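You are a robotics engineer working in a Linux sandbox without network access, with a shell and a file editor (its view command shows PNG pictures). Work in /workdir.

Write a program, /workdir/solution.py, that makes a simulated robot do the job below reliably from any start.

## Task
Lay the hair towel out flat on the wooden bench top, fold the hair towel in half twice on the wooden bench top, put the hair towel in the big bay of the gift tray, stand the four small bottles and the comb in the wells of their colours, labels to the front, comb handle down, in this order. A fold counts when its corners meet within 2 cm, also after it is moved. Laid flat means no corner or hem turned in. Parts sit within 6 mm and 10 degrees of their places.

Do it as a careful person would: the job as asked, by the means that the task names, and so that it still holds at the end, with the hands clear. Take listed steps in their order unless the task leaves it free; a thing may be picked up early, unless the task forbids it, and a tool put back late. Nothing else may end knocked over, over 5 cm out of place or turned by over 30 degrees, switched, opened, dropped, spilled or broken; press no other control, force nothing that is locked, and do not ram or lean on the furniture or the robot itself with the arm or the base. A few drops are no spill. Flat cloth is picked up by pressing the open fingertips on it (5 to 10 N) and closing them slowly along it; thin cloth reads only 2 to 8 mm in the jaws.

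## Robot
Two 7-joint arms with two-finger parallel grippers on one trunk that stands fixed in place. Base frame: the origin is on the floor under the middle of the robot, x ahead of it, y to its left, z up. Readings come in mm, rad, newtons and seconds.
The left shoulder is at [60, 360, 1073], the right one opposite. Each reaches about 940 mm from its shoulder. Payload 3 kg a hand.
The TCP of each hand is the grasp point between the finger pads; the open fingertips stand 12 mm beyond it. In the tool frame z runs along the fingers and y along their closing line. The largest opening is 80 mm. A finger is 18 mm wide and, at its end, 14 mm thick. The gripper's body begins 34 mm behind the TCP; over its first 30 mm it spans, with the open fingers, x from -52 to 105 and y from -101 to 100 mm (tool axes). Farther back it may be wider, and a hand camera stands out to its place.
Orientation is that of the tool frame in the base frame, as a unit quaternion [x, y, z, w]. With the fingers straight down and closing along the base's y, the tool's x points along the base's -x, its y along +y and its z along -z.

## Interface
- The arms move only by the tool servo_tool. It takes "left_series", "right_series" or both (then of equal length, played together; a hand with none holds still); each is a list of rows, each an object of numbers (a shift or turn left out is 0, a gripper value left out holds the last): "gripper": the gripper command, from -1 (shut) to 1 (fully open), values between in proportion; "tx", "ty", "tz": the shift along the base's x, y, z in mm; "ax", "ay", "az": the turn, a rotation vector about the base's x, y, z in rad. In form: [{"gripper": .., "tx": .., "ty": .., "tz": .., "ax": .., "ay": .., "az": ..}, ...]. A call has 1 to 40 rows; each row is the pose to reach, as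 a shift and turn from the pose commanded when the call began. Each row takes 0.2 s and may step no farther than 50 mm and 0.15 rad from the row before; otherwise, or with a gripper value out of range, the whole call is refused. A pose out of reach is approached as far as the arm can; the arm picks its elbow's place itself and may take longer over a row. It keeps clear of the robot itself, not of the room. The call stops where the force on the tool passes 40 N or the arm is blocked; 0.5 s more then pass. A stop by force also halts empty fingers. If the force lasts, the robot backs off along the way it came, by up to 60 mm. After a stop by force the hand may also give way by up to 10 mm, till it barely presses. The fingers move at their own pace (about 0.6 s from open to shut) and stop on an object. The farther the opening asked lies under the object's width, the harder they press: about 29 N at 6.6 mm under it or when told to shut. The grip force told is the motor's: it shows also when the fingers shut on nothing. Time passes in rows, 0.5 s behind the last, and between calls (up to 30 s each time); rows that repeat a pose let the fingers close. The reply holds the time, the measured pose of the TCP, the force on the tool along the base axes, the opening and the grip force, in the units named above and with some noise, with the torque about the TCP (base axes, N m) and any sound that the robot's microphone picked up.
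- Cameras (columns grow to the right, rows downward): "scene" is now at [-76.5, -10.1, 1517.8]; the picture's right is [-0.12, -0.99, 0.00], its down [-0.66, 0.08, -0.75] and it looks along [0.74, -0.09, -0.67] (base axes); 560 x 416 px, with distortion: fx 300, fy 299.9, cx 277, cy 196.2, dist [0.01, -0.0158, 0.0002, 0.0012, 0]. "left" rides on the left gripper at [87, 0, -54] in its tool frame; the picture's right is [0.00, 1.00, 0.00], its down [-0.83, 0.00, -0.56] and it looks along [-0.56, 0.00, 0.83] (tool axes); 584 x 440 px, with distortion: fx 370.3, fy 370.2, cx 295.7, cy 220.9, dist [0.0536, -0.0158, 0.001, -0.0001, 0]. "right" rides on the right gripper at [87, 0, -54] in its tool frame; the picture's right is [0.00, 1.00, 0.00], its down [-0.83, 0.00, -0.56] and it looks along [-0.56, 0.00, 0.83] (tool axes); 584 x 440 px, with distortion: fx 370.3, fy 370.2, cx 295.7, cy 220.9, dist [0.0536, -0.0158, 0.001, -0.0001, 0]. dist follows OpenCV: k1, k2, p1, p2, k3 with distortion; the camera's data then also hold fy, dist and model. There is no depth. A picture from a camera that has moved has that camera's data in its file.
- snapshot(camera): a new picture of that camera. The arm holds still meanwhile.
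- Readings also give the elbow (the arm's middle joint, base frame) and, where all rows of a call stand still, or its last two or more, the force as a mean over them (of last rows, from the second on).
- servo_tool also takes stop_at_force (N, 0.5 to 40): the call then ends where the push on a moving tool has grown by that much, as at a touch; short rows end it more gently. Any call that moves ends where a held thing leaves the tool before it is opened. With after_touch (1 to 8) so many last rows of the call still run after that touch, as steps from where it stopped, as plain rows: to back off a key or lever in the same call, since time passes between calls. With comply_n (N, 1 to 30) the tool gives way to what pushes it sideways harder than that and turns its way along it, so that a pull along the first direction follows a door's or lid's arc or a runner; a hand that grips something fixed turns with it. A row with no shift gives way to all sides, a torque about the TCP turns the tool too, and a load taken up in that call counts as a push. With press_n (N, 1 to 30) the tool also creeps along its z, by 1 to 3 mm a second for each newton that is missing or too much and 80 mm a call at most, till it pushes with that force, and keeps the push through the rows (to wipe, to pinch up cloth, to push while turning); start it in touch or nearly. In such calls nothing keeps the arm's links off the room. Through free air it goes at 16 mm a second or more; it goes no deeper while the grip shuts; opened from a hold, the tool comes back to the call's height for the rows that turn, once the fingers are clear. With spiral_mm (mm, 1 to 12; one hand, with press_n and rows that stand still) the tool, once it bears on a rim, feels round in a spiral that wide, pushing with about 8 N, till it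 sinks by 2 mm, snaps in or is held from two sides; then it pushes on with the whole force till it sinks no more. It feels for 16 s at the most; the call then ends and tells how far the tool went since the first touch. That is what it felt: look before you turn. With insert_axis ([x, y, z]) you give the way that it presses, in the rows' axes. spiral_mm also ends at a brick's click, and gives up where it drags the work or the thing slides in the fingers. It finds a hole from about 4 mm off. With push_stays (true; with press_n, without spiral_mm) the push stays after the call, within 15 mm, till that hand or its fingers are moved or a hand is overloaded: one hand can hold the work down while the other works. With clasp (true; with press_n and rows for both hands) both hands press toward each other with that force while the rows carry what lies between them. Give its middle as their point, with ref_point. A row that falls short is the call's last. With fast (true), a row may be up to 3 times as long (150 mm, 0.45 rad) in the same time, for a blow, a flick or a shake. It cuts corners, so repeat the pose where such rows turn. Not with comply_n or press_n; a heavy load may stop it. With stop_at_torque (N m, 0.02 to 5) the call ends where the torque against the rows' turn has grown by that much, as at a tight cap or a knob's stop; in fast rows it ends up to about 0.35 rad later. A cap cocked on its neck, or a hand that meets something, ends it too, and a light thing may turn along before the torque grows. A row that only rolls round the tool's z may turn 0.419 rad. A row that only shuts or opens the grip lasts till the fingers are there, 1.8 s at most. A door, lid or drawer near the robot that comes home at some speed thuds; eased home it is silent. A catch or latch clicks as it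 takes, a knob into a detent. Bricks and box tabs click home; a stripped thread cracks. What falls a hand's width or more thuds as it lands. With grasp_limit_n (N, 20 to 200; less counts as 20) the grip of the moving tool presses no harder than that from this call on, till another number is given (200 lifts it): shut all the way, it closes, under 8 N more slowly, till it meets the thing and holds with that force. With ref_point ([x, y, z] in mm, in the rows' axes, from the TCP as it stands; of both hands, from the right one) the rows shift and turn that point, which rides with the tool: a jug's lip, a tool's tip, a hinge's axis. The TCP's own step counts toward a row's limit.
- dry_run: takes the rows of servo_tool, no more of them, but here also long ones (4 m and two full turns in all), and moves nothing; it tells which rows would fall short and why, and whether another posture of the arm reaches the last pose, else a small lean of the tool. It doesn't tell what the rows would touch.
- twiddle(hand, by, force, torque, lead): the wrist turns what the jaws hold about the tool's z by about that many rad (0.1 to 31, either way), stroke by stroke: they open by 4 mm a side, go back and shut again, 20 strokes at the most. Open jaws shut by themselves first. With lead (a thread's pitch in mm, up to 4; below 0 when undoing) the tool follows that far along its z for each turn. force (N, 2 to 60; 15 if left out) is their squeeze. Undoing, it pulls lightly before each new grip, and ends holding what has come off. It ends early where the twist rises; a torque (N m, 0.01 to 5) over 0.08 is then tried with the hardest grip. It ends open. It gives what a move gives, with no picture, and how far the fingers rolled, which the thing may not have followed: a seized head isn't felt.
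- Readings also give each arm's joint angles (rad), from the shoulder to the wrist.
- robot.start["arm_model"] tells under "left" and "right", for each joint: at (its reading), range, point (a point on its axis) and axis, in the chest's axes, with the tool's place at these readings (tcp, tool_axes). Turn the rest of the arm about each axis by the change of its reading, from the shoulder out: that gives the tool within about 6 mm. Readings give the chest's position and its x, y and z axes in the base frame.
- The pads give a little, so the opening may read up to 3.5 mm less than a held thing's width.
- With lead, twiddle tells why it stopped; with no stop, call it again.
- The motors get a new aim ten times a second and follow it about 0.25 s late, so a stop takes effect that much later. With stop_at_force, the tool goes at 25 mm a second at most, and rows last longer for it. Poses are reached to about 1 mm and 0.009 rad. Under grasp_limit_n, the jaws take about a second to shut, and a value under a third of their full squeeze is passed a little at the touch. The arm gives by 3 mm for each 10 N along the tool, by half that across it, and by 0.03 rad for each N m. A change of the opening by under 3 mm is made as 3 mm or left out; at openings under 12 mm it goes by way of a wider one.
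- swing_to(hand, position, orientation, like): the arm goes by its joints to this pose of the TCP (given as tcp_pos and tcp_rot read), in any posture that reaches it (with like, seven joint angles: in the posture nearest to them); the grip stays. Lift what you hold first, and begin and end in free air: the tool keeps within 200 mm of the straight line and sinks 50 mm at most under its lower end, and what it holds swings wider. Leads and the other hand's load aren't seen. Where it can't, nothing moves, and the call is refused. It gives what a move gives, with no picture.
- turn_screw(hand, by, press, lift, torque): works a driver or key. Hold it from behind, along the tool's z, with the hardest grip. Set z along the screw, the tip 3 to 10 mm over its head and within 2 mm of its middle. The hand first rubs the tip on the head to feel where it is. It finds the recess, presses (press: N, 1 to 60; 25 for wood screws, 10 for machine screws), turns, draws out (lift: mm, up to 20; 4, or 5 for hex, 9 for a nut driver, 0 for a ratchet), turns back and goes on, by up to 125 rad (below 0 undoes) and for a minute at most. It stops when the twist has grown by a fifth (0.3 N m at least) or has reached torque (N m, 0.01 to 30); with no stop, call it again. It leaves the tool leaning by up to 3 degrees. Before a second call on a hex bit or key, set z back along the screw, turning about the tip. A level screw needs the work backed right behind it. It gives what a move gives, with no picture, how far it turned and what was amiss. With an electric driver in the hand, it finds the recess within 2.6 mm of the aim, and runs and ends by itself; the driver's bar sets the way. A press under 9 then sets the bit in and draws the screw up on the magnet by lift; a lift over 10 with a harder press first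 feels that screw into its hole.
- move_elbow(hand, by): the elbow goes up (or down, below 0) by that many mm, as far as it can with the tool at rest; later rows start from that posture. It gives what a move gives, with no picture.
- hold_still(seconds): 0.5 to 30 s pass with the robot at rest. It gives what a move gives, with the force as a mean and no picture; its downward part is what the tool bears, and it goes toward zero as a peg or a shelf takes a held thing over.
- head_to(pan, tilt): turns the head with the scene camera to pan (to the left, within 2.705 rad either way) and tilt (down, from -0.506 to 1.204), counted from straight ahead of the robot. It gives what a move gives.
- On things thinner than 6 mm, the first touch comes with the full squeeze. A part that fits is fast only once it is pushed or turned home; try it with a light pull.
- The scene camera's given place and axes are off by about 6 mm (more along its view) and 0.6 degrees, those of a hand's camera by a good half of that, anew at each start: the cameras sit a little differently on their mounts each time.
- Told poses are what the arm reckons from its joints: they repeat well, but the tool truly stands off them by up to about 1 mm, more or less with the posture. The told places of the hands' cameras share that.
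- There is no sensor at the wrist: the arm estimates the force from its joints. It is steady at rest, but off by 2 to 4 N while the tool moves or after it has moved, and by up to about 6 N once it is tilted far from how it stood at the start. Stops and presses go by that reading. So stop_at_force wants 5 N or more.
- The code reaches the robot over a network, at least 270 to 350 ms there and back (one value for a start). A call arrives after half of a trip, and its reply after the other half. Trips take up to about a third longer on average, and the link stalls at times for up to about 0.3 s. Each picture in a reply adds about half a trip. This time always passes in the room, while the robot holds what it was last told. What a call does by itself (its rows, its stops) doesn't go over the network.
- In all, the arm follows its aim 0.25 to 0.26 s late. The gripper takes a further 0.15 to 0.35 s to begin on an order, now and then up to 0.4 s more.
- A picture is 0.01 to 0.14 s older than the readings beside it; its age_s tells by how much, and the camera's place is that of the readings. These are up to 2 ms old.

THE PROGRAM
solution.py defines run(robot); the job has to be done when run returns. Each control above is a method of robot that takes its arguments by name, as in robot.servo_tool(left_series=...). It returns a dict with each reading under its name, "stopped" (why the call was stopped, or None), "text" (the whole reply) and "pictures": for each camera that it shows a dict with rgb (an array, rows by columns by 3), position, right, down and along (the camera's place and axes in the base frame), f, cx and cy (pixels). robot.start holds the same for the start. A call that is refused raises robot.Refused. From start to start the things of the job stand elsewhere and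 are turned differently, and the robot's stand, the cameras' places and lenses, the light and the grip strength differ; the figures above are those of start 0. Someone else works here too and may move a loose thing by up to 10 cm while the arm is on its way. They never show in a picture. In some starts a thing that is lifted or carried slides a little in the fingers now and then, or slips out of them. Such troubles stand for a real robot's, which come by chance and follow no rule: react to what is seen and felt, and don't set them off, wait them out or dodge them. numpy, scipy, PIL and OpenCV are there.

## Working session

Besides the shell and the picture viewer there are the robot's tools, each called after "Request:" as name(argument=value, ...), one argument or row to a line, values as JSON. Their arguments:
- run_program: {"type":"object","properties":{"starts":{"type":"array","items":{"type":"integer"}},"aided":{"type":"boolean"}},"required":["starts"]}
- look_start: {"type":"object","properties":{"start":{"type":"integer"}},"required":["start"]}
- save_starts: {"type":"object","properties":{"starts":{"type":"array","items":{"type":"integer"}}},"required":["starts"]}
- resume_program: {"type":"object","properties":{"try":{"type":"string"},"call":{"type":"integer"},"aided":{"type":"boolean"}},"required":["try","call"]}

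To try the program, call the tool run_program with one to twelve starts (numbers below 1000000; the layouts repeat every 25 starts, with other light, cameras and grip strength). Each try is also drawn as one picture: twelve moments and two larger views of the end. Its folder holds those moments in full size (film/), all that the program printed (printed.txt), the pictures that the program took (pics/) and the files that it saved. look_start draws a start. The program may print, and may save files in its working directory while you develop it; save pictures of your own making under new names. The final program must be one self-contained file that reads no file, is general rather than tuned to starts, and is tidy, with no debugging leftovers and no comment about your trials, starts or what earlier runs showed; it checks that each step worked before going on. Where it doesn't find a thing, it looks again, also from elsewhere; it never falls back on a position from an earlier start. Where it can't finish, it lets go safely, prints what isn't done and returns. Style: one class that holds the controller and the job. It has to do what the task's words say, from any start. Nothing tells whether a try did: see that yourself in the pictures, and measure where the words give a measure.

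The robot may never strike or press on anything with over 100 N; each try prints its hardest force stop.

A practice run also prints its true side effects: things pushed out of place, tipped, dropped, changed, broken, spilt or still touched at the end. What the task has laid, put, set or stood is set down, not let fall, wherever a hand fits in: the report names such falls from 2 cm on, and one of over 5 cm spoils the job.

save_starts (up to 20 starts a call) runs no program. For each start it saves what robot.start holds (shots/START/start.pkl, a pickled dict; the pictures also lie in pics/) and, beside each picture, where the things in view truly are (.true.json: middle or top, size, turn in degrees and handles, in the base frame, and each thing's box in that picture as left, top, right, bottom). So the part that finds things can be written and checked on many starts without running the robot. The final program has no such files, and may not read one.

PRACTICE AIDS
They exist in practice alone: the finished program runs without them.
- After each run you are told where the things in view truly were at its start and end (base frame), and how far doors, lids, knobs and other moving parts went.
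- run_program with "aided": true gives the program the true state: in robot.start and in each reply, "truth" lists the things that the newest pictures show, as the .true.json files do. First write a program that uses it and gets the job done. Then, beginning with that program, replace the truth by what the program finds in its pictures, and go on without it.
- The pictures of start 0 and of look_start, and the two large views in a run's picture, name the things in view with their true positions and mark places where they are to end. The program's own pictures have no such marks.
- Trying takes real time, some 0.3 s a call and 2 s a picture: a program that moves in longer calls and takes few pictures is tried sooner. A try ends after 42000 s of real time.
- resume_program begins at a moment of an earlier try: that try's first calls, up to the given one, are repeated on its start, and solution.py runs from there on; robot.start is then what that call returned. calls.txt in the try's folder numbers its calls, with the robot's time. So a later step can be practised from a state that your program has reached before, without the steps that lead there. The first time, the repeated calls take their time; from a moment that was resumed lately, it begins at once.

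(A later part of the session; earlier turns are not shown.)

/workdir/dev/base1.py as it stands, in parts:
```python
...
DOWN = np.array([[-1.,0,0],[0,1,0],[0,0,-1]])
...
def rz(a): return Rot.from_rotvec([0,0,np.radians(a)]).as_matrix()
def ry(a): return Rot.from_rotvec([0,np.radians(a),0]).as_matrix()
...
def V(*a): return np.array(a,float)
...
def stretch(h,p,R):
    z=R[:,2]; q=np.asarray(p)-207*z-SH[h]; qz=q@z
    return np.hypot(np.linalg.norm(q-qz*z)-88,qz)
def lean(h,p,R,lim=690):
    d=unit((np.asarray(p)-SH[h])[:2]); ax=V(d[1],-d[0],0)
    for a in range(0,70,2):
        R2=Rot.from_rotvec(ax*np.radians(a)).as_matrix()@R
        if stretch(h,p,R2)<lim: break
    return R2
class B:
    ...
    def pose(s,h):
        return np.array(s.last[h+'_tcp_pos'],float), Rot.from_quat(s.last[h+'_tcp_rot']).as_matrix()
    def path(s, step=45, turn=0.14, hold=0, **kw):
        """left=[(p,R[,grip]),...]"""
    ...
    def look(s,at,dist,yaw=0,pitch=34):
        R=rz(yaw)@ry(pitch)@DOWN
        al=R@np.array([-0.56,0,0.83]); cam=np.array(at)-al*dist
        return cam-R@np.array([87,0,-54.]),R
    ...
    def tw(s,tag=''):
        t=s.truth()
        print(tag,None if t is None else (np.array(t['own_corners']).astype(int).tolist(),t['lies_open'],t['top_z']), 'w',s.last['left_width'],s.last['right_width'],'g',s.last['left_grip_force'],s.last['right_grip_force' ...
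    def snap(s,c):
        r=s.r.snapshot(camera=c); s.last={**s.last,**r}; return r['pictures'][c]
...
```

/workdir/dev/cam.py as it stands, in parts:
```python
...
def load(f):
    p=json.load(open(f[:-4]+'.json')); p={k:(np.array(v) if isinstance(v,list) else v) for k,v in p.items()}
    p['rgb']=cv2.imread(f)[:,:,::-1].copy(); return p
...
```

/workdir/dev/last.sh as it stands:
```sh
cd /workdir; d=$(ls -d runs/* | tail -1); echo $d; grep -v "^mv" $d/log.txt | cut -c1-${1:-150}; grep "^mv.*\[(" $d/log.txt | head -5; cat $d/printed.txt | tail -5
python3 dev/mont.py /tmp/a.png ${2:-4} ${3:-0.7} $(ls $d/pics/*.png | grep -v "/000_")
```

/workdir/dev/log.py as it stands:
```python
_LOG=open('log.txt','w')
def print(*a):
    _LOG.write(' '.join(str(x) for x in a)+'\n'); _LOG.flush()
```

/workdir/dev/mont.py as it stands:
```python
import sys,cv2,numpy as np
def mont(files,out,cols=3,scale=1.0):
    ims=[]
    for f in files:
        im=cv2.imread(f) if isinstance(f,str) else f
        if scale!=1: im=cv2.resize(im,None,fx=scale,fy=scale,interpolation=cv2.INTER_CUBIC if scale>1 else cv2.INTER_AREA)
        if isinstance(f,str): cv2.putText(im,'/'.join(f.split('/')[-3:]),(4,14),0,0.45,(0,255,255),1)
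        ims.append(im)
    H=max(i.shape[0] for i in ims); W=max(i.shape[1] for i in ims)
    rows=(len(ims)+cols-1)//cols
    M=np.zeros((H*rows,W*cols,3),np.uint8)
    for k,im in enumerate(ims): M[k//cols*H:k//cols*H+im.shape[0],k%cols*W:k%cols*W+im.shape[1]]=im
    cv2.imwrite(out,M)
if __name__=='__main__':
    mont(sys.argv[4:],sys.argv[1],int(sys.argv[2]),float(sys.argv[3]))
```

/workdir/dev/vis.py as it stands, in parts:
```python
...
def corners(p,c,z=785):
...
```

```bash
cd /workdir && cat dev/exp1.py && cat runs/012_start13/log.txt && ls runs/012_start13 runs/012_start13/pics
```

```text
def find(b,h,near,at,dist=480,yaw=40):
    p,R=b.look(at,dist,yaw,0)
    b.path(**{h:(p,R,80)})
    pic=b.snap(h)
    c=outline(pic,V(490,b.y0-20),V(960,b.y0+640)); ks=corners(pic,c)
    print('cands',[(np.round(k['tip']).tolist(),round(float(k['cost']),1)) for k in ks[:5]])
    return [min(ks,key=lambda k:np.linalg.norm(k['tip']-n[:2])) for n in near]
def grab(b,op=50,inn=32,**tg):
    a={}
    for h,k in tg.items():
        xy=k['tip']+inn*k['into']
        yaw=wrap(ang(k['into']),-20 if h=='left' else 20,180)
        a[h]=(xy,lean(h,V(*xy,795),rz(yaw)@DOWN))
    b.pinch(op=op,n=2,**a)
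def both(b,A,C,RA,RC,w,**kw):
    b.path(left=[(V(x,A,z),lean('left',V(x,A,z),RA)) for x,z in w],right=[(V(x,C,z),lean('right',V(x,C,z),RC)) for x,z in w],**kw)
def yawof(b,h):
    R=b.pose(h)[1]; return ang(R[:2,1])-90
def unfold(b):
    y0=b.y0
    c=b.corners()[2]; m=np.array(b.truth()['centre'])
    b.path(right=([450,-300,1100],DOWN))
    k,=find(b,'left',[c],[c[0]+40,c[1]-30,780],330,0)
    grab(b,left=k); b.tw('A')
    R=rz(-90)@DOWN
    top=V(650,y0+130,1300)
    b.path(left=[(b.pose('left')[0]+[10,-10,100],None),([650,m[1],1100],R),(top,lean('left',top,R))],step=35,hold=2)
    w=[V(650,y0+150,1240),V(650,y0+260,1080),V(650,y0+420,910),V(650,y0+580,840)]
    b.path(left=[(p,lean('left',p,R)) for p in w],step=30)
    b.snap('scene');b.tw('dragged')
    k,=find(b,'right',[b.corners()[0]],[660,y0+200,780],400,40)
    k['yaw']=0
    xy=k['tip']+32*k['into']; RC=rz(wrap(ang(k['into']),60,180))@DOWN
    b.pinch(n=2,right=(xy,lean('right',V(*xy,795),RC))); b.tw('C')
    RC=rz(wrap(90,yawof(b,'right'),180))@DOWN
    b.path(right=(b.pose('right')[0]+[0,0,60],None),left=(b.pose('left')[0]+[0,-25,60],None))
    both(b,y0+520,y0+80,R,RC,[(600,1090)],step=30,hold=3); b.snap('scene'); b.tw('stretched')
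    both(b,y0+520,y0+80,R,RC,[(565,1040),(600,950),(700,860),(800,815)],step=30)
    b.path(right=[(None,None,50),(b.pose('right')[0]+[0,0,80],None,80)])
    b.snap('scene');b.tw('triangle')
    k,=find(b,'right',[b.corners()[3]],[660,y0+290,780],450,40)
    grab(b,right=k); b.tw('D')
    b.path(right=(b.pose('right')[0]+[10,10,80],None),left=(b.pose('left')[0]+[-5,-10,60],None))
    RA=rz(-45)@DOWN; RD=rz(45)@DOWN
    both(b,y0+450,y0+100,RA,RD,[(700,1130),(850,1110)],step=30,hold=3); b.snap('scene'); b.tw('hang')
    both(b,y0+450,y0+100,RA,RD,[(860,1070),(800,960),(700,860),(620,815),(580,803)],step=30); b.tw('laid')
    b.path(**{h:[(None,None,45),(b.pose(h)[0]+[-10,0,70],None,45)] for h in ('left','right')})
    b.path(left=([500,y0+620,1050],DOWN,80))
    find(b,'right',[],[690,y0+270,780],520,30); b.tw('flat')
def run(robot):
    b=B(robot)
    b.y0=b.truth('wooden bench top')['top'][1]
    unfold(b)
mv {'l': [817, 315, 801], 'r': [819, -61, 803]}   t 86.1 w 49.8 49.8 wall 3
shut ([[854, -60, 783], [833, 330, 798], [560, 339, 784], [560, -79, 783]], 0.95, 798.0) w 3.6 0.0 g 40.0 27.5 F [-0.7, 3.6, 7.5] [0.0, -4.0, 6.1]
mv {'l': [565, 301, 804], 'r': [566, -46, 805]}   t 95.0 w 3.4 0.0 wall 22
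over ([[839, 27, 783], [579, 323, 809], [559, 339, 786], [570, -80, 783]], 0.63, 809.0) w 3.4 0.0 g 40.0 28.0 F [0.4, 0.0, 2.1] [-0.5, 0.1, -0.4]
mv {'l': [565, 301, 803], 'r': [566, -47, 805]}   t 98.3 w 50.0 50.4 wall 30
open ([[839, 27, 783], [573, 304, 813], [560, 321, 785], [570, -80, 783]], 0.63, 813.0) w 50.0 50.4 g 0.1 0.0 F [0.2, 0.2, -1.4] [-0.6, -0.5, -1.0]
mv {'l': [539, 300, 873], 'r': [541, -46, 875]}   t 100.0 w 50.0 50.4 wall 34
up ([[839, 27, 783], [553, 311, 810], [559, 330, 785], [570, -80, 783]], 0.63, 812.0) w 50.0 50.4 g 0.0 0.0 F [0.7, 1.0, -3.1] [-0.4, -2.4, -0.6]
mv {'l': [501, 471, 1050], 'r': [546, 38, 1099]}   t 102.9 w 80.0 80.0 wall 36
top ([[839, 27, 783], [553, 311, 810], [559, 330, 785], [570, -80, 783]], 0.63, 812.0) w 80.0 80.0 g 0.0 0.0 F [0.4, -0.5, -1.4] [-2.1, -0.6, -1.1]
gaps [[], [403], [413, 20], [289, 391, 410]]
mv {'r': [450, -350, 1100]}   t 106.2 w 80.0 80.0 wall 39
mv {'l': [702, -5, 809]}   t 110.0 w 70.0 80.0 wall 41
shut ([[819, 10, 783], [554, 311, 810], [559, 330, 785], [567, -80, 783]], 0.61, 811.0) w 3.9 80.0 g 39.9 0.0 F [-0.6, 3.3, 7.1] [-0.4, 0.0, -0.8]
mv {'l': [702, 91, 920]}   t 116.4 w 3.9 80.0 wall 56
mid ([[707, 55, 795], [554, 311, 810], [559, 330, 785], [708, 0, 783]], 0.39, 917.0) w 3.9 80.0 g 40.6 0.0 F [0.7, 1.2, -2.1] [-0.6, -1.5, -1.3]
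mv {'l': [703, 306, 820]}   t 120.6 w 3.9 80.0 wall 68
over ([[717, 208, 810], [551, 310, 809], [559, 330, 785], [738, 171, 783]], 0.25, 841.0) w 3.9 80.0 g 39.3 0.0 F [0.1, 1.2, 0.0] [0.6, -3.2, -1.9]
mv {'l': [701, 330, 887]}   t 123.2 w 59.7 80.0 wall 76
mv {'l': [500, 470, 1050], 'r': [547, 36, 1100]}   t 127.2 w 79.8 80.0 wall 79
top ([[712, 210, 812], [549, 309, 810], [557, 331, 785], [735, 174, 786]], 0.27, 832.0) w 79.8 80.0 g 0.0 0.1 F [0.8, 1.3, -1.7] [-1.0, -0.8, -1.9]
gaps [[], [191], [197, 23], [43, 230, 237]]
runs/012_start13:
calls.txt
film
film.png
log.txt
pics
printed.txt
solution.py

runs/012_start13/pics:
042_right.json
042_right.png
043_scene.json
043_scene.png
048_left.json
048_left.png
049_scene.json
049_scene.png
051_left.json
051_left.png
055_right.json
055_right.png
062_scene.json
062_scene.png
063_left.json
063_left.png
065_left.json
065_left.png
069_right.json
069_right.png
```

```bash
cd /workdir && python3 dev/mont.py /tmp/a.png 4 0.7 runs/012_start13/pics/*.png
```

```text
(no output)
```

View /tmp/a.png

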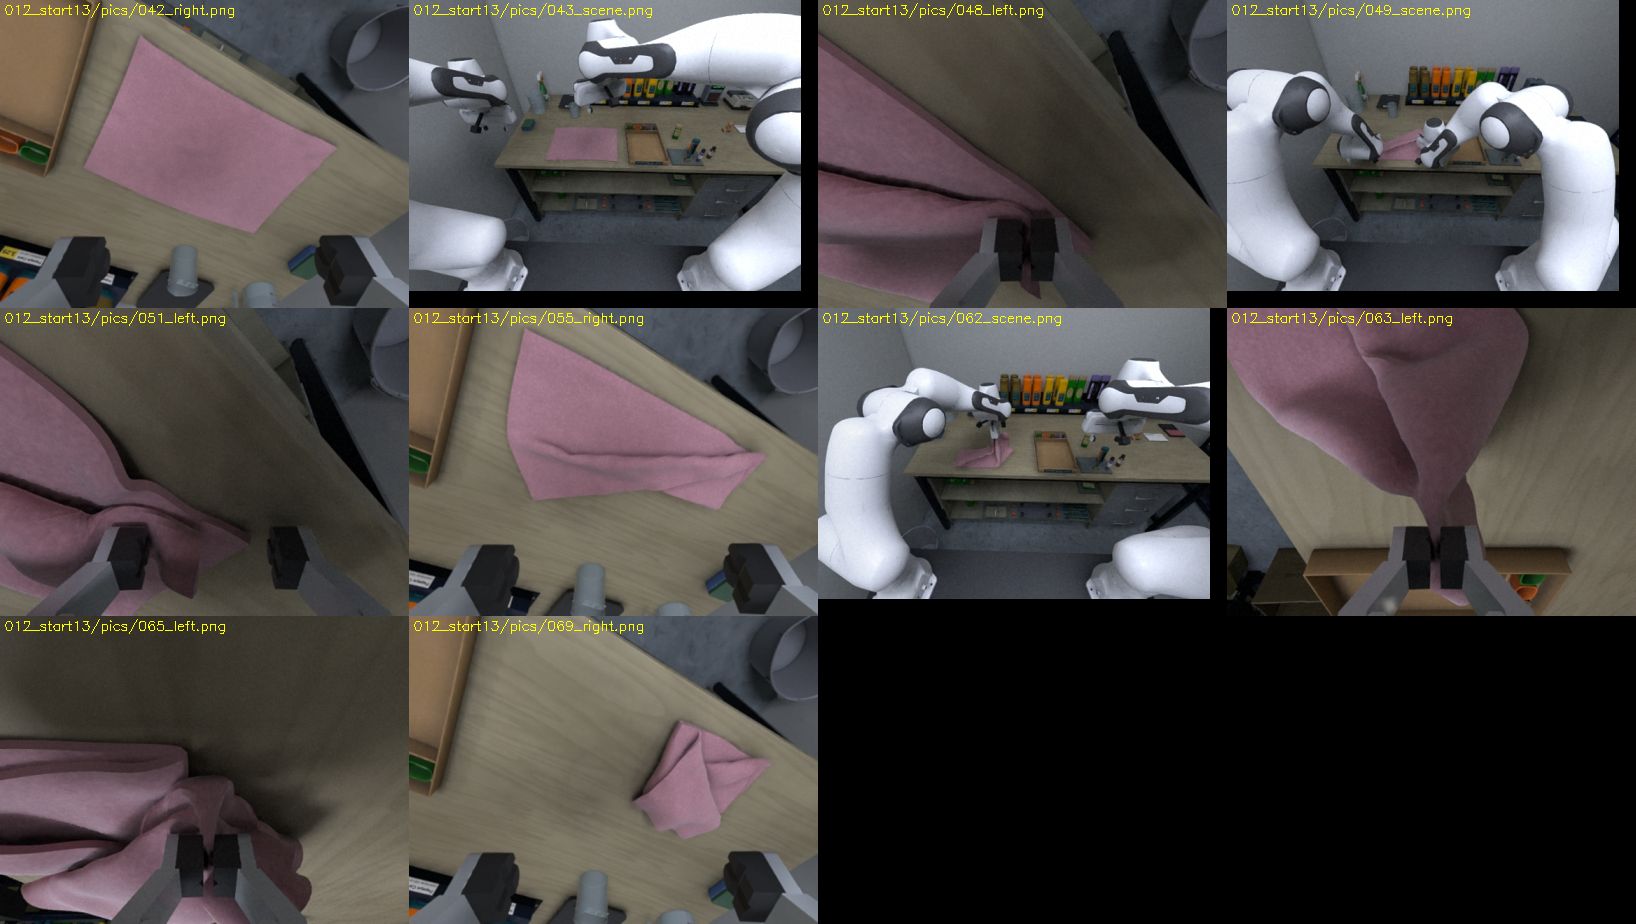

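View /workdir/start0/pics/000_scene.png

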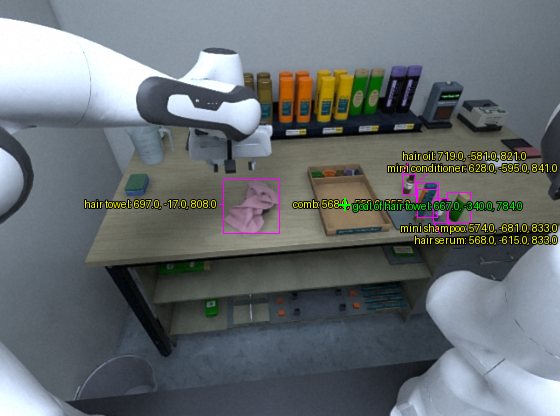

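```bash
cd /workdir && cat >> dev/base1.py <<'EOF'
def pitch(h,p,R,lim=700):
    """lean about the closing line only"""
    for a in sorted(range(-40,41,2),key=abs):
        R2=R@ry(a)
        if stretch(h,p,R2)<lim: return R2
    print('no pitch',h,p); return R
def slerp(R0,R1,f): return Rot.from_rotvec(Rot.from_matrix(R1@R0.T).as_rotvec()*f).as_matrix()@R0
def shut(b,hands,op,shift={},press=7,lim=60):
    a={}
    for h in hands:
        s=shift.get(h,V(0,0))
        a[h+'_series']=[{'gripper':op/40-1}]*3+[{'gripper':-1,'tx':s[0]*f,'ty':s[1]*f} for f in (0.01,.1,.3,.5,.7,.9,1,1)]
    b.last=b.r.servo_tool(**a,press_n=press,grasp_limit_n=lim); b.tw('shut '+str([np.round(b.pose(h)[0]).tolist() for h in hands]))
EOF
cat > dev/exp4.py <<'EOF'
def top(b):
    b.path(left=([500,b.y0+620,1050],DOWN,80),right=b.look([640,b.y0+270,780],400,30,0)+(80,))
    b.snap('right'); b.tw('top')
    c=b.corners(); print('gaps',[[round(np.linalg.norm(c[i,:2]-c[j,:2])) for j in range(i)] for i in range(4)])
def fold1(b,var):
    c=b.corners()[:,:2]
    far={'left':c[1],'right':c[0]}; near={'left':c[2],'right':c[3]}
    sg={'left':-1,'right':1}
    op=var['op']
    P={h:far[h]+V(-var['px'],var['py']*sg[h]) for h in far}
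    R={h:pitch(h,V(*P[h],795),rz(-var['yaw0']*sg[h])@DOWN) for h in far}
    b.path(**{h:[(V(*P[h],880),R[h],op),(V(*P[h],800),R[h],op)] for h in far})
    b.snap('right')
    shut(b,far,op,{h:V(0,var['sh']*sg[h]) for h in far})
    b.snap('right')
    W={}
    for h in far:
        p0=b.pose(h)[0]; e=V(*(near[h]+V(var['dx'],var['dy']*sg[h])),var['z'])
        R1=ry(-var['pitch'])@rz(var['yaw']*sg[h])@DOWN
        w=[]
        for f in np.linspace(0,1,9)[1:]:
            s=(1-np.cos(np.pi*f))/2
            w.append((p0+(e-p0)*s+V(0,0,95*np.sin(np.pi*f)),slerp(R[h],R1,f)))
        W[h]=w
    b.path(**W,step=30,hold=1); b.tw('over'); b.snap('left'); b.snap('right')
    b.path(**{h:(None,None,22) for h in far},hold=1); b.tw('open'); b.snap('left')
    b.path(**{h:(b.pose(h)[0]+V(-10,0,70),None) for h in far}); b.tw('up')
def run(robot):
    b=B(robot); b.y0=-150
    b.snap('right')
    fold1(b,dict(op=40,px=14,py=32,yaw0=0,sh=14,dx=8,dy=42,z=812,pitch=20,yaw=0))
    top(b)
EOF
cat dev/log.py dev/base1.py dev/vis.py dev/exp4.py > solution.py
```

```text
(no output)
```

Request:
resume_program(
  try="010_start13",
  call=30,
  aided=true,
)

```text
start 13: the program ran to its end; ended at 106 s after 13 calls; force stops 0; side effects: none; picture: runs/013_start13/film.png
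truly, at the start (base frame, mm): hair towel middle [658.0, 52.0, 803.0], its own corners [[772.0, 98.0, 783.0], [638.0, 38.0, 785.0], [567.0, 146.0, 784.0], [727.0, -64.0, 784.0]], 24% lying open; wooden bench top top [770.0, -150.0, 780.0], turned -90.0 degrees; big bay of the gift tray top [667.0, -240.0, 784.0], turned -90.0 degrees; mini shampoo middle [763.0, -448.0, 833.0], turned -107.0 degrees; mini conditioner middle [628.0, -495.0, 841.0], turned -105.0 degrees; hair oil middle [604.0, -593.0, 821.0], turned -2.0 degrees; hair serum middle [568.0, -515.0, 833.0], turned -90.0 degrees; comb middle [568.0, -459.0, 855.0], turned -90.0 degrees; kit board middle [600.0, -455.0, 795.0], turned -90.0 degrees; gift tray middle [705.0, -240.0, 798.0], turned -90.0 degrees
truly, at the end (base frame, mm): hair towel middle [603.0, 129.0, 787.0], its own corners [[490.0, -42.0, 785.0], [494.0, 305.0, 780.0], [549.0, 333.0, 785.0], [552.0, -74.0, 783.0]], 53% lying open; wooden bench top top [770.0, -150.0, 780.0], turned -90.0 degrees; big bay of the gift tray top [667.0, -240.0, 784.0], turned -90.0 degrees; mini shampoo middle [763.0, -448.0, 833.0], turned -107.0 degrees; mini conditioner middle [628.0, -495.0, 841.0], turned -105.0 degrees; hair oil middle [604.0, -593.0, 821.0], turned -2.0 degrees; hair serum middle [568.0, -515.0, 833.0], turned -90.0 degrees; comb middle [568.0, -459.0, 855.0], turned -90.0 degrees; sponge middle [850.0, 520.0, 796.0]; gift tray middle [705.0, -240.0, 798.0], turned -90.0 degrees
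truly, parts that move: flip lid turns from 0 (shut) to 165 (open) degrees: 0 at the start, 0 to 0 on the way, 0 at the end; flip lid turns from 0 (shut) to 165 (open) degrees: 0 at the start, 0 to 0 on the way, 0 at the end; flip lid turns from 0 (shut) to 165 (open) degrees: 0 at the start, 0 to 0 on the way, 0 at the end; flip lid turns from 0 (shut) to 165 (open) degrees: 0 at the start, 0 to 0 on the way, 0 at the end
```

```bash
cd /workdir && sh dev/last.sh 200
```

```text
runs/013_start13
shut [[824.0, 292.0, 796.0], [830.0, -37.0, 797.0]] ([[844, -54, 783], [838, 307, 782], [551, 331, 785], [554, -76, 783]], 0.94, 794.0) w 4.2 3.9 g 40.2 40.1 F [0.4, 5.3, 7.2] [0.4, -4.0, 7.2]
over ([[577, -45, 794], [580, 299, 794], [548, 333, 784], [552, -76, 783]], 0.42, 812.0) w 4.2 3.9 g 40.2 39.9 F [-0.7, 0.2, -0.7] [0.6, -1.7, 1.9]
open ([[576, -51, 793], [580, 305, 794], [548, 333, 784], [552, -74, 783]], 0.43, 814.0) w 22.2 21.7 g 0.1 0.1 F [-0.8, -0.2, -0.9] [-0.2, -2.1, 2.2]
up ([[490, -42, 785], [585, 309, 796], [549, 333, 784], [552, -74, 783]], 0.49, 818.0) w 22.2 21.8 g 0.0 0.1 F [0.9, 1.7, -0.7] [-0.5, -2.1, 0.1]
top ([[490, -42, 785], [494, 305, 780], [549, 333, 785], [552, -74, 783]], 0.53, 805.0) w 79.8 80.0 g 0.1 0.1 F [-0.2, -0.1, 0.0] [-3.0, -1.4, 0.3]
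gaps [[], [347], [380, 62], [70, 383, 407]]
mv {'l': [558, 285, 807], 'r': [558, -31, 807]} [(5, 0), (5, 0)]  t 97.2 w 4.2 3.9 wall 34
```

View /tmp/a.png

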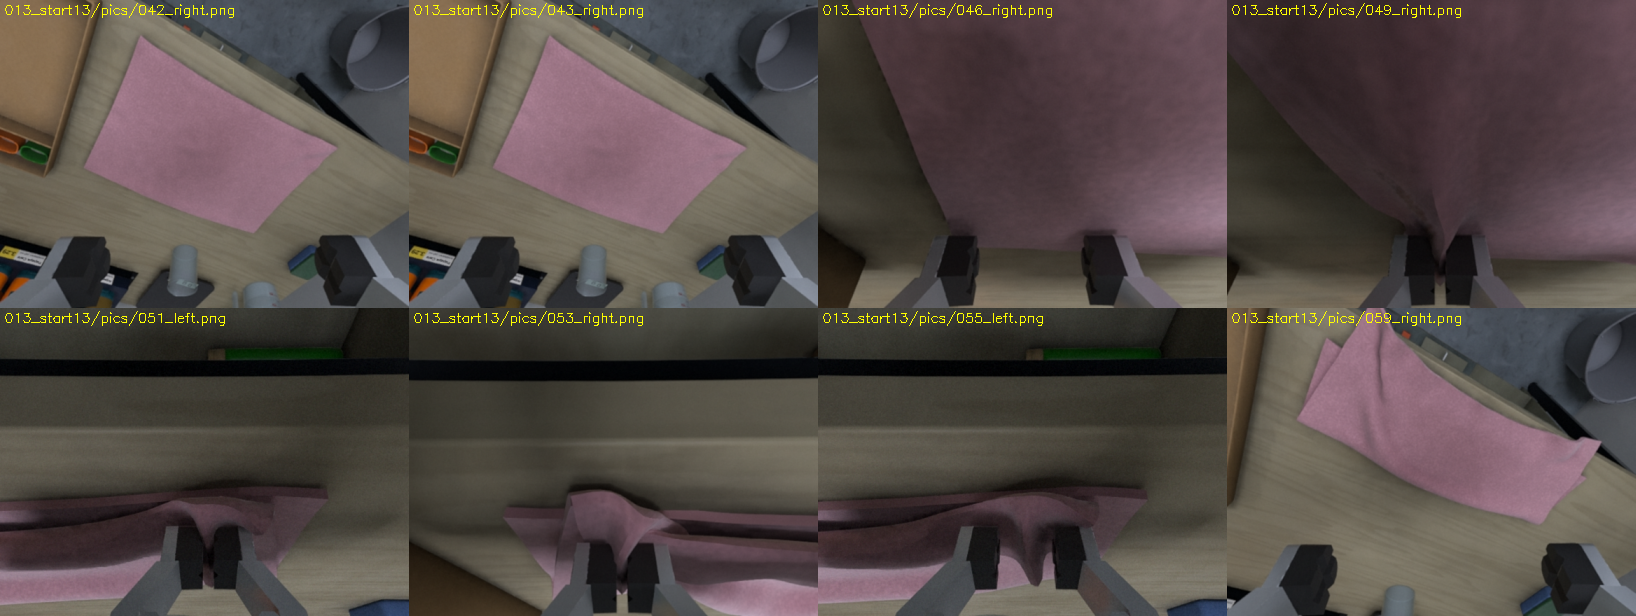

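```bash
cd /workdir && sed -i 's/fold1(b,dict(.*/fold1(b,dict(op=44,px=19,py=21,yaw0=38,sh=8,dx=30,dy=27,z=812,pitch=15,yaw=-45))/' dev/exp4.py && cat dev/log.py dev/base1.py dev/vis.py dev/exp4.py > solution.py
```

```text
(no output)
```

Request:
resume_program(
  try="010_start13",
  call=30,
  aided=true,
)

```text
start 13: the program ran to its end; ended at 103 s after 13 calls; force stops 0; side effects: none; picture: runs/014_start13/film.png
truly, at the start (base frame, mm): hair towel middle [658.0, 52.0, 803.0], its own corners [[772.0, 98.0, 783.0], [638.0, 38.0, 785.0], [567.0, 146.0, 784.0], [727.0, -64.0, 784.0]], 24% lying open; wooden bench top top [770.0, -150.0, 780.0], turned -90.0 degrees; big bay of the gift tray top [667.0, -240.0, 784.0], turned -90.0 degrees; mini shampoo middle [763.0, -448.0, 833.0], turned -107.0 degrees; mini conditioner middle [628.0, -495.0, 841.0], turned -105.0 degrees; hair oil middle [604.0, -593.0, 821.0], turned -2.0 degrees; hair serum middle [568.0, -515.0, 833.0], turned -90.0 degrees; comb middle [568.0, -459.0, 855.0], turned -90.0 degrees; kit board middle [600.0, -455.0, 795.0], turned -90.0 degrees; gift tray middle [705.0, -240.0, 798.0], turned -90.0 degrees
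truly, at the end (base frame, mm): hair towel middle [706.0, 126.0, 783.0], its own corners [[852.0, -81.0, 790.0], [852.0, 325.0, 783.0], [557.0, 336.0, 784.0], [561.0, -80.0, 783.0]], 98% lying open; wooden bench top top [770.0, -150.0, 780.0], turned -90.0 degrees; big bay of the gift tray top [667.0, -240.0, 784.0], turned -90.0 degrees; mini shampoo middle [763.0, -448.0, 833.0], turned -107.0 degrees; mini conditioner middle [628.0, -495.0, 841.0], turned -105.0 degrees; hair oil middle [604.0, -593.0, 821.0], turned -2.0 degrees; hair serum middle [568.0, -515.0, 833.0], turned -90.0 degrees; comb middle [568.0, -459.0, 855.0], turned -90.0 degrees; sponge middle [850.0, 520.0, 796.0]; gift tray middle [705.0, -240.0, 798.0], turned -90.0 degrees
truly, parts that move: kitchen scale tare button slides from 0 (shut) to 2 (open) mm: -0 at the start, -0 to -0 on the way, -0 at the end; flip lid turns from 0 (shut) to 165 (open) degrees: 0 at the start, 0 to 0 on the way, 0 at the end; flip lid turns from 0 (shut) to 165 (open) degrees: 0 at the start, 0 to 0 on the way, 0 at the end; flip lid turns from 0 (shut) to 165 (open) degrees: 0 at the start, 0 to 0 on the way, 0 at the end
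```

```bash
cd /workdir && sh dev/last.sh 200
```

```text
runs/014_start13
shut [[820.0, 308.0, 796.0], [826.0, -56.0, 798.0]] ([[842, -72, 802], [843, 323, 783], [557, 337, 784], [562, -80, 783]], 0.93, 802.0) w 0.0 4.3 g 30.5 40.3 F [0.1, 4.1, 7.0] [-1.0, -3.2, 8.7]
over ([[820, -71, 843], [852, 325, 783], [557, 336, 784], [561, -80, 783]], 0.94, 843.0) w 0.0 4.2 g 30.8 39.8 F [0.6, 0.7, 0.2] [-0.8, -2.2, -1.6]
open ([[852, -81, 790], [852, 325, 783], [557, 336, 784], [561, -80, 783]], 0.98, 790.0) w 22.0 22.2 g 0.1 0.2 F [0.4, 0.7, 0.2] [-1.0, -2.3, -1.6]
up ([[852, -81, 790], [852, 325, 783], [557, 336, 784], [561, -80, 783]], 0.98, 790.0) w 22.0 22.2 g 0.0 0.0 F [0.6, 0.9, -2.0] [-2.3, -0.3, -0.7]
top ([[852, -81, 790], [852, 325, 783], [557, 336, 784], [561, -80, 783]], 0.98, 790.0) w 79.6 79.6 g 0.0 0.0 F [1.2, 1.3, -0.5] [-1.2, -1.6, 1.2]
gaps [[], [406], [511, 295], [291, 499, 416]]
mv {'l': [799, 306, 840], 'r': [804, -55, 840]} [(220, 14), (225, 15)] stopped in row 3 (left hand): the held thing left the tool; the commanded pose is now the measured one t 94.4 w 0.0 4.2 wall 26
```

View /tmp/a.png

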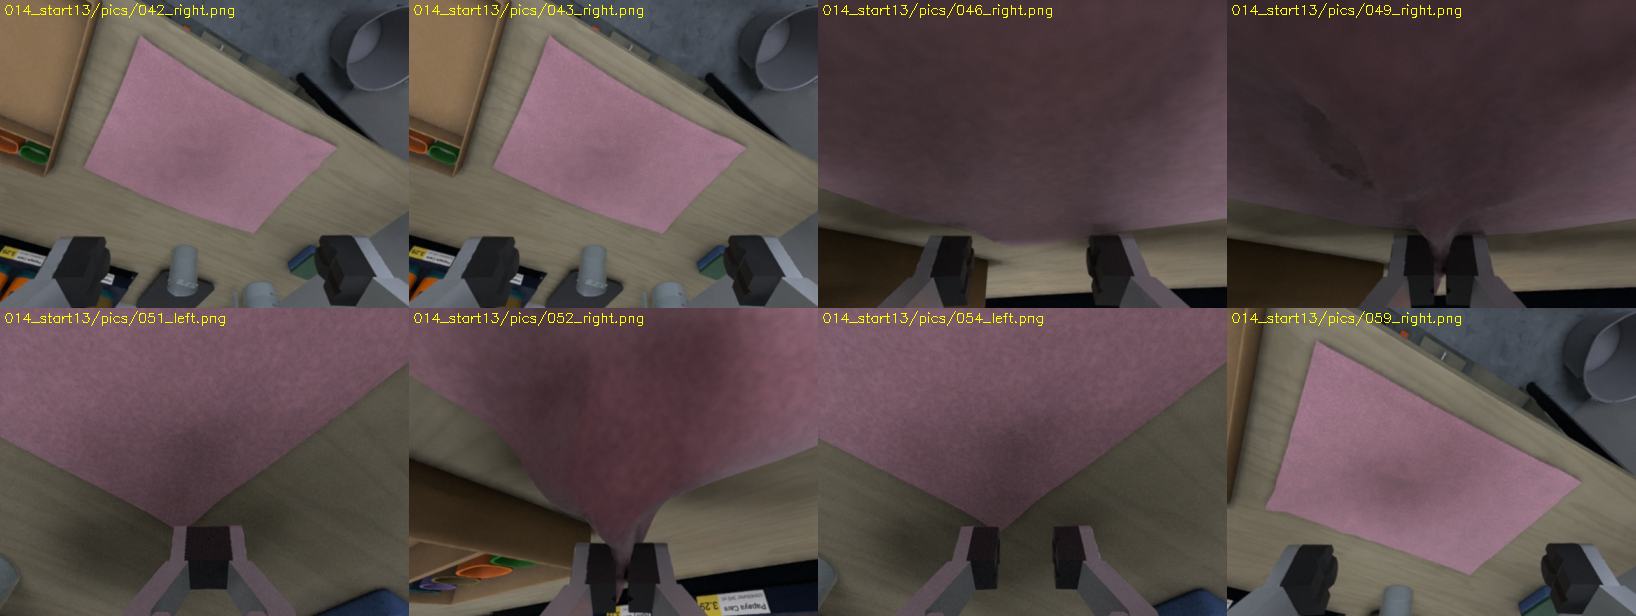

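```bash
cd /workdir && cat > dev/exp5.py <<'EOF'
def top(b,x=680):
    b.path(left=([500,b.y0+620,1050],None,80),right=b.look([x,b.y0+270,780],400,30,0)+(80,))
    b.snap('right'); b.tw('top')
    c=b.corners(); print('gaps',[[round(np.linalg.norm(c[i,:2]-c[j,:2])) for j in range(i)] for i in range(4)])
sg={'left':-1,'right':1}
def fold1(b):
    c=b.corners()[:,:2]
    near={'left':c[2],'right':c[3]}
    R={h:rz(90*sg[h])@DOWN for h in sg}
    P={h:near[h]+V(55,55*sg[h]) for h in sg}
    b.path(**{h:[(V(*P[h],880),R[h],0),(V(*P[h],800),R[h],0)] for h in sg})
    b.last=b.r.servo_tool(**{h+'_series':[{'tx':0}]*4+[{'tx':(490-near[h][0])*i/5} for i in (1,2,3,4,5,5)] for h in sg},press_n=4); b.tw('dragged')
    c=b.corners()[:,:2]
    near={'left':c[2],'right':c[3]}; far={'left':c[1],'right':c[0]}
    G={h:ry(-55)@R[h] for h in sg}
    y={h:near[h][1]+35*sg[h] for h in sg}
    b.path(**{h:[(b.pose(h)[0]+[0,0,50],None,60),(V(470,y[h],830),G[h],60),(V(470,y[h],795),G[h],60),(V(508,y[h],784),G[h],60)] for h in sg})
    b.snap('left'); b.snap('scene'); b.tw('at')
    b.last=b.r.servo_tool(**{h+'_series':[{'gripper':-1}] for h in sg}); b.tw('shut'); b.snap('left')
    W={}
    for h in sg:
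        p0=b.pose(h)[0]; e=V(far[h][0]-(508-near[h][0])-15,far[h][1]+35*sg[h],808)
        R1=lean(h,e,R[h],705)
        W[h]=[(p0+(e-p0)*(1-np.cos(np.pi*f))/2+V(0,0,100*np.sin(np.pi*f)),slerp(G[h],R1,min(1,f*1.5))) for f in np.linspace(0,1,9)[1:]]
    b.path(**W,step=30,hold=1); b.tw('over'); b.snap('left'); b.snap('right')
    b.path(**{h:(b.pose(h)[0]+V(12,0,2),None,30) for h in far},hold=1); b.tw('open'); b.snap('left')
    b.path(**{h:(b.pose(h)[0]+V(5,0,70),None) for h in far}); b.tw('up')
def run(robot):
    b=B(robot); b.y0=-150
    b.snap('right')
    fold1(b)
    top(b)
EOF
cat dev/log.py dev/base1.py dev/vis.py dev/exp5.py > solution.py; sed -i 's/grep -v "^mv" $d\/log.txt/grep -v "^mv" $d\/log.txt/' dev/last.sh
```

```text
(no output)
```

Request:
resume_program(
  try="010_start13",
  call=30,
  aided=true,
)

```text
start 13: the program ran to its end; ended at 111 s after 16 calls; force stops 0; side effects: none; picture: runs/015_start13/film.png
truly, at the start (base frame, mm): hair towel middle [658.0, 52.0, 803.0], its own corners [[772.0, 98.0, 783.0], [638.0, 38.0, 785.0], [567.0, 146.0, 784.0], [727.0, -64.0, 784.0]], 24% lying open; wooden bench top top [770.0, -150.0, 780.0], turned -90.0 degrees; big bay of the gift tray top [667.0, -240.0, 784.0], turned -90.0 degrees; mini shampoo middle [763.0, -448.0, 833.0], turned -107.0 degrees; mini conditioner middle [628.0, -495.0, 841.0], turned -105.0 degrees; hair oil middle [604.0, -593.0, 821.0], turned -2.0 degrees; hair serum middle [568.0, -515.0, 833.0], turned -90.0 degrees; comb middle [568.0, -459.0, 855.0], turned -90.0 degrees; kit board middle [600.0, -455.0, 795.0], turned -90.0 degrees; gift tray middle [705.0, -240.0, 798.0], turned -90.0 degrees
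truly, at the end (base frame, mm): hair towel middle [647.0, 127.0, 783.0], its own corners [[789.0, -79.0, 783.0], [786.0, 334.0, 783.0], [491.0, 329.0, 782.0], [495.0, -75.0, 776.0]], 98% lying open; wooden bench top top [770.0, -150.0, 780.0], turned -90.0 degrees; big bay of the gift tray top [667.0, -240.0, 784.0], turned -90.0 degrees; mini shampoo middle [763.0, -448.0, 833.0], turned -107.0 degrees; mini conditioner middle [628.0, -495.0, 841.0], turned -105.0 degrees; hair oil middle [604.0, -593.0, 821.0], turned -2.0 degrees; hair serum middle [568.0, -515.0, 833.0], turned -90.0 degrees; comb middle [568.0, -459.0, 855.0], turned -90.0 degrees; gift tray middle [705.0, -240.0, 798.0], turned -90.0 degrees; sponge middle [850.0, 520.0, 796.0]
truly, parts that move: flip lid turns from 0 (shut) to 165 (open) degrees: 0 at the start, 0 to 0 on the way, 0 at the end; kitchen scale tare button slides from 0 (shut) to 2 (open) mm: -0 at the start, -0 to -0 on the way, -0 at the end; flip lid turns from 0 (shut) to 165 (open) degrees: 0 at the start, 0 to 0 on the way, 0 at the end; flip lid turns from 0 (shut) to 165 (open) degrees: 0 at the start, 0 to 0 on the way, 0 at the end; flip lid turns from 0 (shut) to 165 (open) degrees: 0 at the start, 0 to 0 on the way, 0 at the end; flip lid turns from 0 (shut) to 165 (open) degrees: 0 at the start, 0 to 0 on the way, 0 at the end; flip lid turns from 0 (shut) to 165 (open) degrees: 0 at the start, 0 to 0 on the way, 0 at the end
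```

```bash
cd /workdir && sh dev/last.sh 200
```

```text
runs/015_start13
dragged ([[790, -79, 783], [787, 334, 783], [493, 330, 783], [495, -75, 777]], 0.98, 785.0) w 0.0 0.0 g 31.0 30.8 F [2.1, 0.6, 3.1] [1.0, 0.2, 3.2]
at ([[789, -79, 783], [786, 334, 783], [491, 329, 782], [495, -75, 776]], 0.98, 786.0) w 60.4 59.5 g 0.0 0.1 F [0.1, 1.3, -1.6] [0.1, -2.3, -0.8]
shut ([[789, -79, 783], [786, 334, 783], [491, 329, 782], [495, -75, 776]], 0.98, 786.0) w 0.0 0.0 g 31.6 27.9 F [0.6, 1.1, -1.5] [0.4, -2.6, -0.7]
over ([[789, -79, 783], [786, 334, 783], [491, 329, 782], [495, -75, 776]], 0.98, 786.0) w 0.0 0.0 g 30.7 28.2 F [0.8, 2.2, 0.1] [-1.4, -2.2, -0.2]
open ([[789, -79, 783], [786, 334, 783], [491, 329, 782], [495, -75, 776]], 0.98, 786.0) w 30.0 30.0 g 0.1 0.0 F [0.2, 1.5, -1.5] [-1.7, -1.4, 0.4]
up ([[789, -79, 783], [786, 334, 783], [491, 329, 782], [495, -75, 776]], 0.98, 786.0) w 30.0 30.0 g 0.0 0.1 F [1.0, 3.3, -1.0] [-1.8, -1.2, 0.3]
top ([[789, -79, 783], [786, 334, 783], [491, 329, 782], [495, -75, 776]], 0.98, 786.0) w 79.8 80.0 g 0.1 0.1 F [0.9, 1.6, -0.6] [-0.3, -1.3, -0.7]
gaps [[], [413], [505, 295], [294, 502, 404]]
mv {'l': [468, 294, 817], 'r': [469, -40, 792]} [(52, 0), (40, 0)]  t 94.2 w 60.4 59.5 wall 19
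```

View /tmp/a.png

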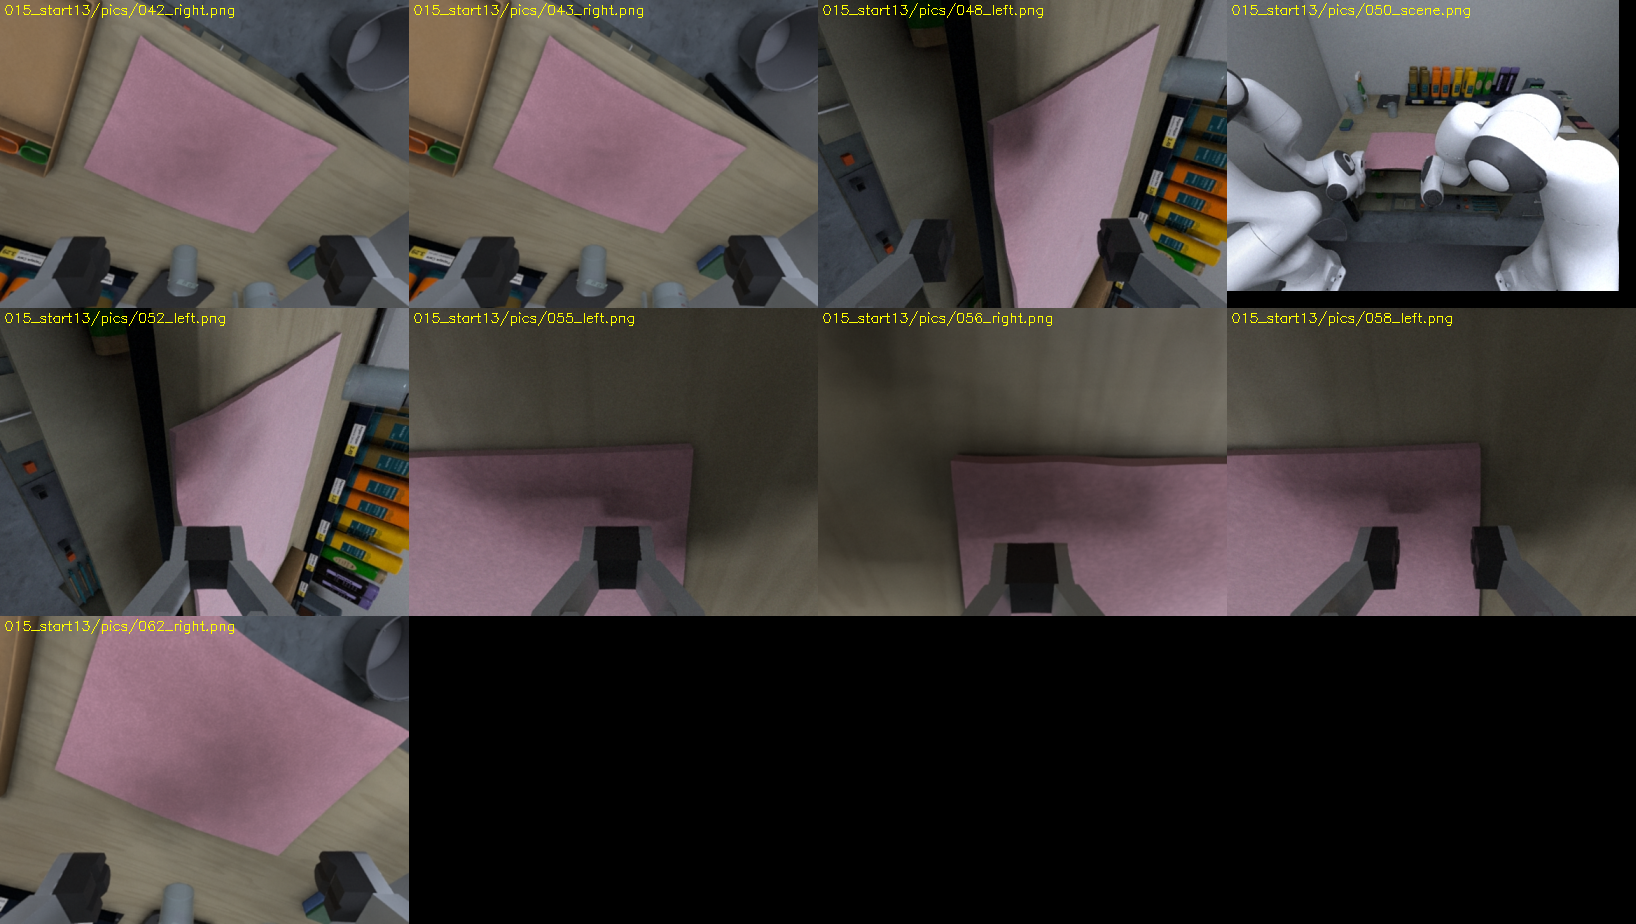

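```bash
cd /workdir && sed -n '28,50p' runs/015_start13/calls.txt | cut -c1-400; grep mv runs/015_start13/log.txt
```

```text
28 79.4 s servo_tool
29 81.8 s servo_tool
30 82.2 s snapshot
31 82.7 s snapshot
32 86.6 s servo_tool
33 89.5 s servo_tool
34 94.2 s servo_tool
35 94.6 s snapshot
36 95.1 s snapshot
37 96.9 s servo_tool
38 97.2 s snapshot
39 102.1 s servo_tool
40 102.4 s snapshot
41 103.0 s snapshot
42 104.4 s servo_tool
43 104.7 s snapshot
44 106.3 s servo_tool
45 109.9 s servo_tool
46 110.3 s snapshot
mv {'l': [606, 274, 800], 'r': [606, -19, 800]}   t 86.6 w 0.0 0.0 wall 4
mv {'l': [468, 294, 817], 'r': [469, -40, 792]} [(52, 0), (40, 0)]  t 94.2 w 60.4 59.5 wall 19
mv {'l': [757, 298, 808], 'r': [762, -44, 808]}   t 102.1 w 0.0 0.0 wall 25
mv {'l': [768, 299, 810], 'r': [774, -44, 810]}   t 104.4 w 30.0 30.0 wall 27
mv {'l': [774, 299, 881], 'r': [779, -44, 880]}   t 106.3 w 30.0 30.0 wall 29
mv {'l': [501, 471, 1049], 'r': [562, 51, 1058]}   t 109.9 w 79.8 80.0 wall 31
```

```bash
cd /workdir && cat >> dev/base1.py <<'EOF'
def dry(b,h,*w):
    p0,R0=b.pose(h)
    rows=[dict(zip(['tx','ty','tz','ax','ay','az'],map(float,np.r_[np.array(p)-p0,Rot.from_matrix(R@R0.T).as_rotvec()]))) for p,R in w]
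    try: return b.r.dry_run(**{h+'_series':rows})['text']
    except Exception as e: return 'refused '+str(e)
EOF
cat > dev/t.py <<'EOF'
sg={'left':-1,'right':1}
def run(robot):
    b=B(robot); b.y0=-150
    R={h:rz(90*sg[h])@DOWN for h in sg}
    y={'left':295,'right':-40}
    for h in sg:
        print(h,b.last[h+'_joint angles'])
        for a in (30,45,55,70):
            print(h,a,dry(b,h,(V(500,y[h],850),R[h]),(V(470,y[h],830),ry(-a)@R[h]),(V(508,y[h],784),ry(-a)@R[h])))
    G={h:ry(-55)@R[h] for h in sg}
    r=b.path(**{h:[(b.pose(h)[0]+[0,0,50],None,60),(V(470,y[h],830),G[h],60),(V(470,y[h],795),G[h],60),(V(508,y[h],784),G[h],60)] for h in sg})
    print(r['text'])
    print(robot.start.keys())
EOF
cat dev/log.py dev/base1.py dev/vis.py dev/t.py > solution.py; python3 -c "
import pickle;d=pickle.load(open('shots/13/start.pkl','rb'));print(d['arm_model'])"
```

```text
{'left': {'at': [0.61628, -0.23021, 0.11729, 2.31466, 0.03107, 1.0561, 0.71454], 'range': [[-2.86234, 2.86234], [-1.72788, 1.72788], [-2.86234, 2.86234], [0.10472, 3.03687], [-2.86234, 2.86234], [-0.57596, 3.12414], [-3.64774, 2.07694]], 'point': [[60.0, 360.0, 0.0], [60.0, 360.0, 0.0], [1.2, 401.7, 307.7], [60.7, 347.7, 326.4], [341.9, 100.0, 209.0], [341.9, 100.0, 209.0], [408.3, 42.2, 102.0]], 'axis': [[0.0, 0.0, -1.0], [0.578, 0.816, 0.0], [0.1862, -0.1319, -0.9736], [0.667, 0.7446, 0.0267], [-0.657, 0.5708, 0.4925], [0.6558, 0.755, -0.0003], [0.0003, 0.0001, 1.0]], 'slides': [False, False, False, False, False, False, False], 'tcp': [408.3, 42.2, 2.0], 'tool_axes': [[-1.0, 0.0006, 0.0004], [0.0006, 1.0, -0.0001], [-0.0003, -0.0001, -1.0]]}, 'right': {'at': [0.02199, -0.58573, 0.08447, 2.58553, 0.05166, 1.14075, 0.07069], 'range': [[-2.86234, 2.86234], [-1.72788, 1.72788], [-2.86234, 2.86234], [0.10472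, 3.03687], [-2.86234, 2.86234], [-0.57596, 3.12414], [-3.64774, 2.07694]], 'point': [[60.0, -360.0, 0.0], [60.0, -360.0, 0.0], [-114.7, -363.8, 263.3], [-46.3, -355.4, 308.8], [335.8, -324.0, 223.6], [335.8, -324.0, 223.6], [423.6, -317.7, 116.6]], 'axis': [[0.0, 0.0, 1.0], [-0.0219, 0.9998, 0.0], [-0.5527, -0.0121, 0.8333], [-0.0921, 0.9947, -0.0466], [0.9067, 0.0644, -0.4169], [-0.0707, 0.9975, 0.0003], [0.0, 0.0003, -1.0]], 'slides': [False, False, False, False, False, False, False], 'tcp': [423.6, -317.7, 16.6], 'tool_axes': [[-1.0, -0.0002, 0.0], [-0.0002, 1.0, 0.0003], [0.0, 0.0003, -1.0]]}}
```

Request:
resume_program(
  try="015_start13",
  call=33,
)

```text
start 13: the program ran to its end; ended at 98 s after 9 calls; force stops 0; side effects: none; picture: runs/016_start13/film.png
truly, at the start (base frame, mm): hair towel middle [658.0, 52.0, 803.0], its own corners [[772.0, 98.0, 783.0], [638.0, 38.0, 785.0], [567.0, 146.0, 784.0], [727.0, -64.0, 784.0]], 24% lying open; wooden bench top top [770.0, -150.0, 780.0], turned -90.0 degrees; big bay of the gift tray top [667.0, -240.0, 784.0], turned -90.0 degrees; mini shampoo middle [763.0, -448.0, 833.0], turned -107.0 degrees; mini conditioner middle [628.0, -495.0, 841.0], turned -105.0 degrees; hair oil middle [604.0, -593.0, 821.0], turned -2.0 degrees; hair serum middle [568.0, -515.0, 833.0], turned -90.0 degrees; comb middle [568.0, -459.0, 855.0], turned -90.0 degrees; kit board middle [600.0, -455.0, 795.0], turned -90.0 degrees; gift tray middle [705.0, -240.0, 798.0], turned -90.0 degrees
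truly, at the end (base frame, mm): hair towel middle [647.0, 127.0, 783.0], its own corners [[789.0, -79.0, 783.0], [786.0, 334.0, 783.0], [491.0, 329.0, 782.0], [495.0, -75.0, 776.0]], 98% lying open; sponge middle [850.0, 520.0, 796.0]; flip lid middle [719.0, 292.0, 445.0], turned to 0.0 degrees (shut 0.0, open 165.0)
truly, parts that move: flip lid turns from 0 (shut) to 165 (open) degrees: 0 at the start, 0 to 0 on the way, 0 at the end
```

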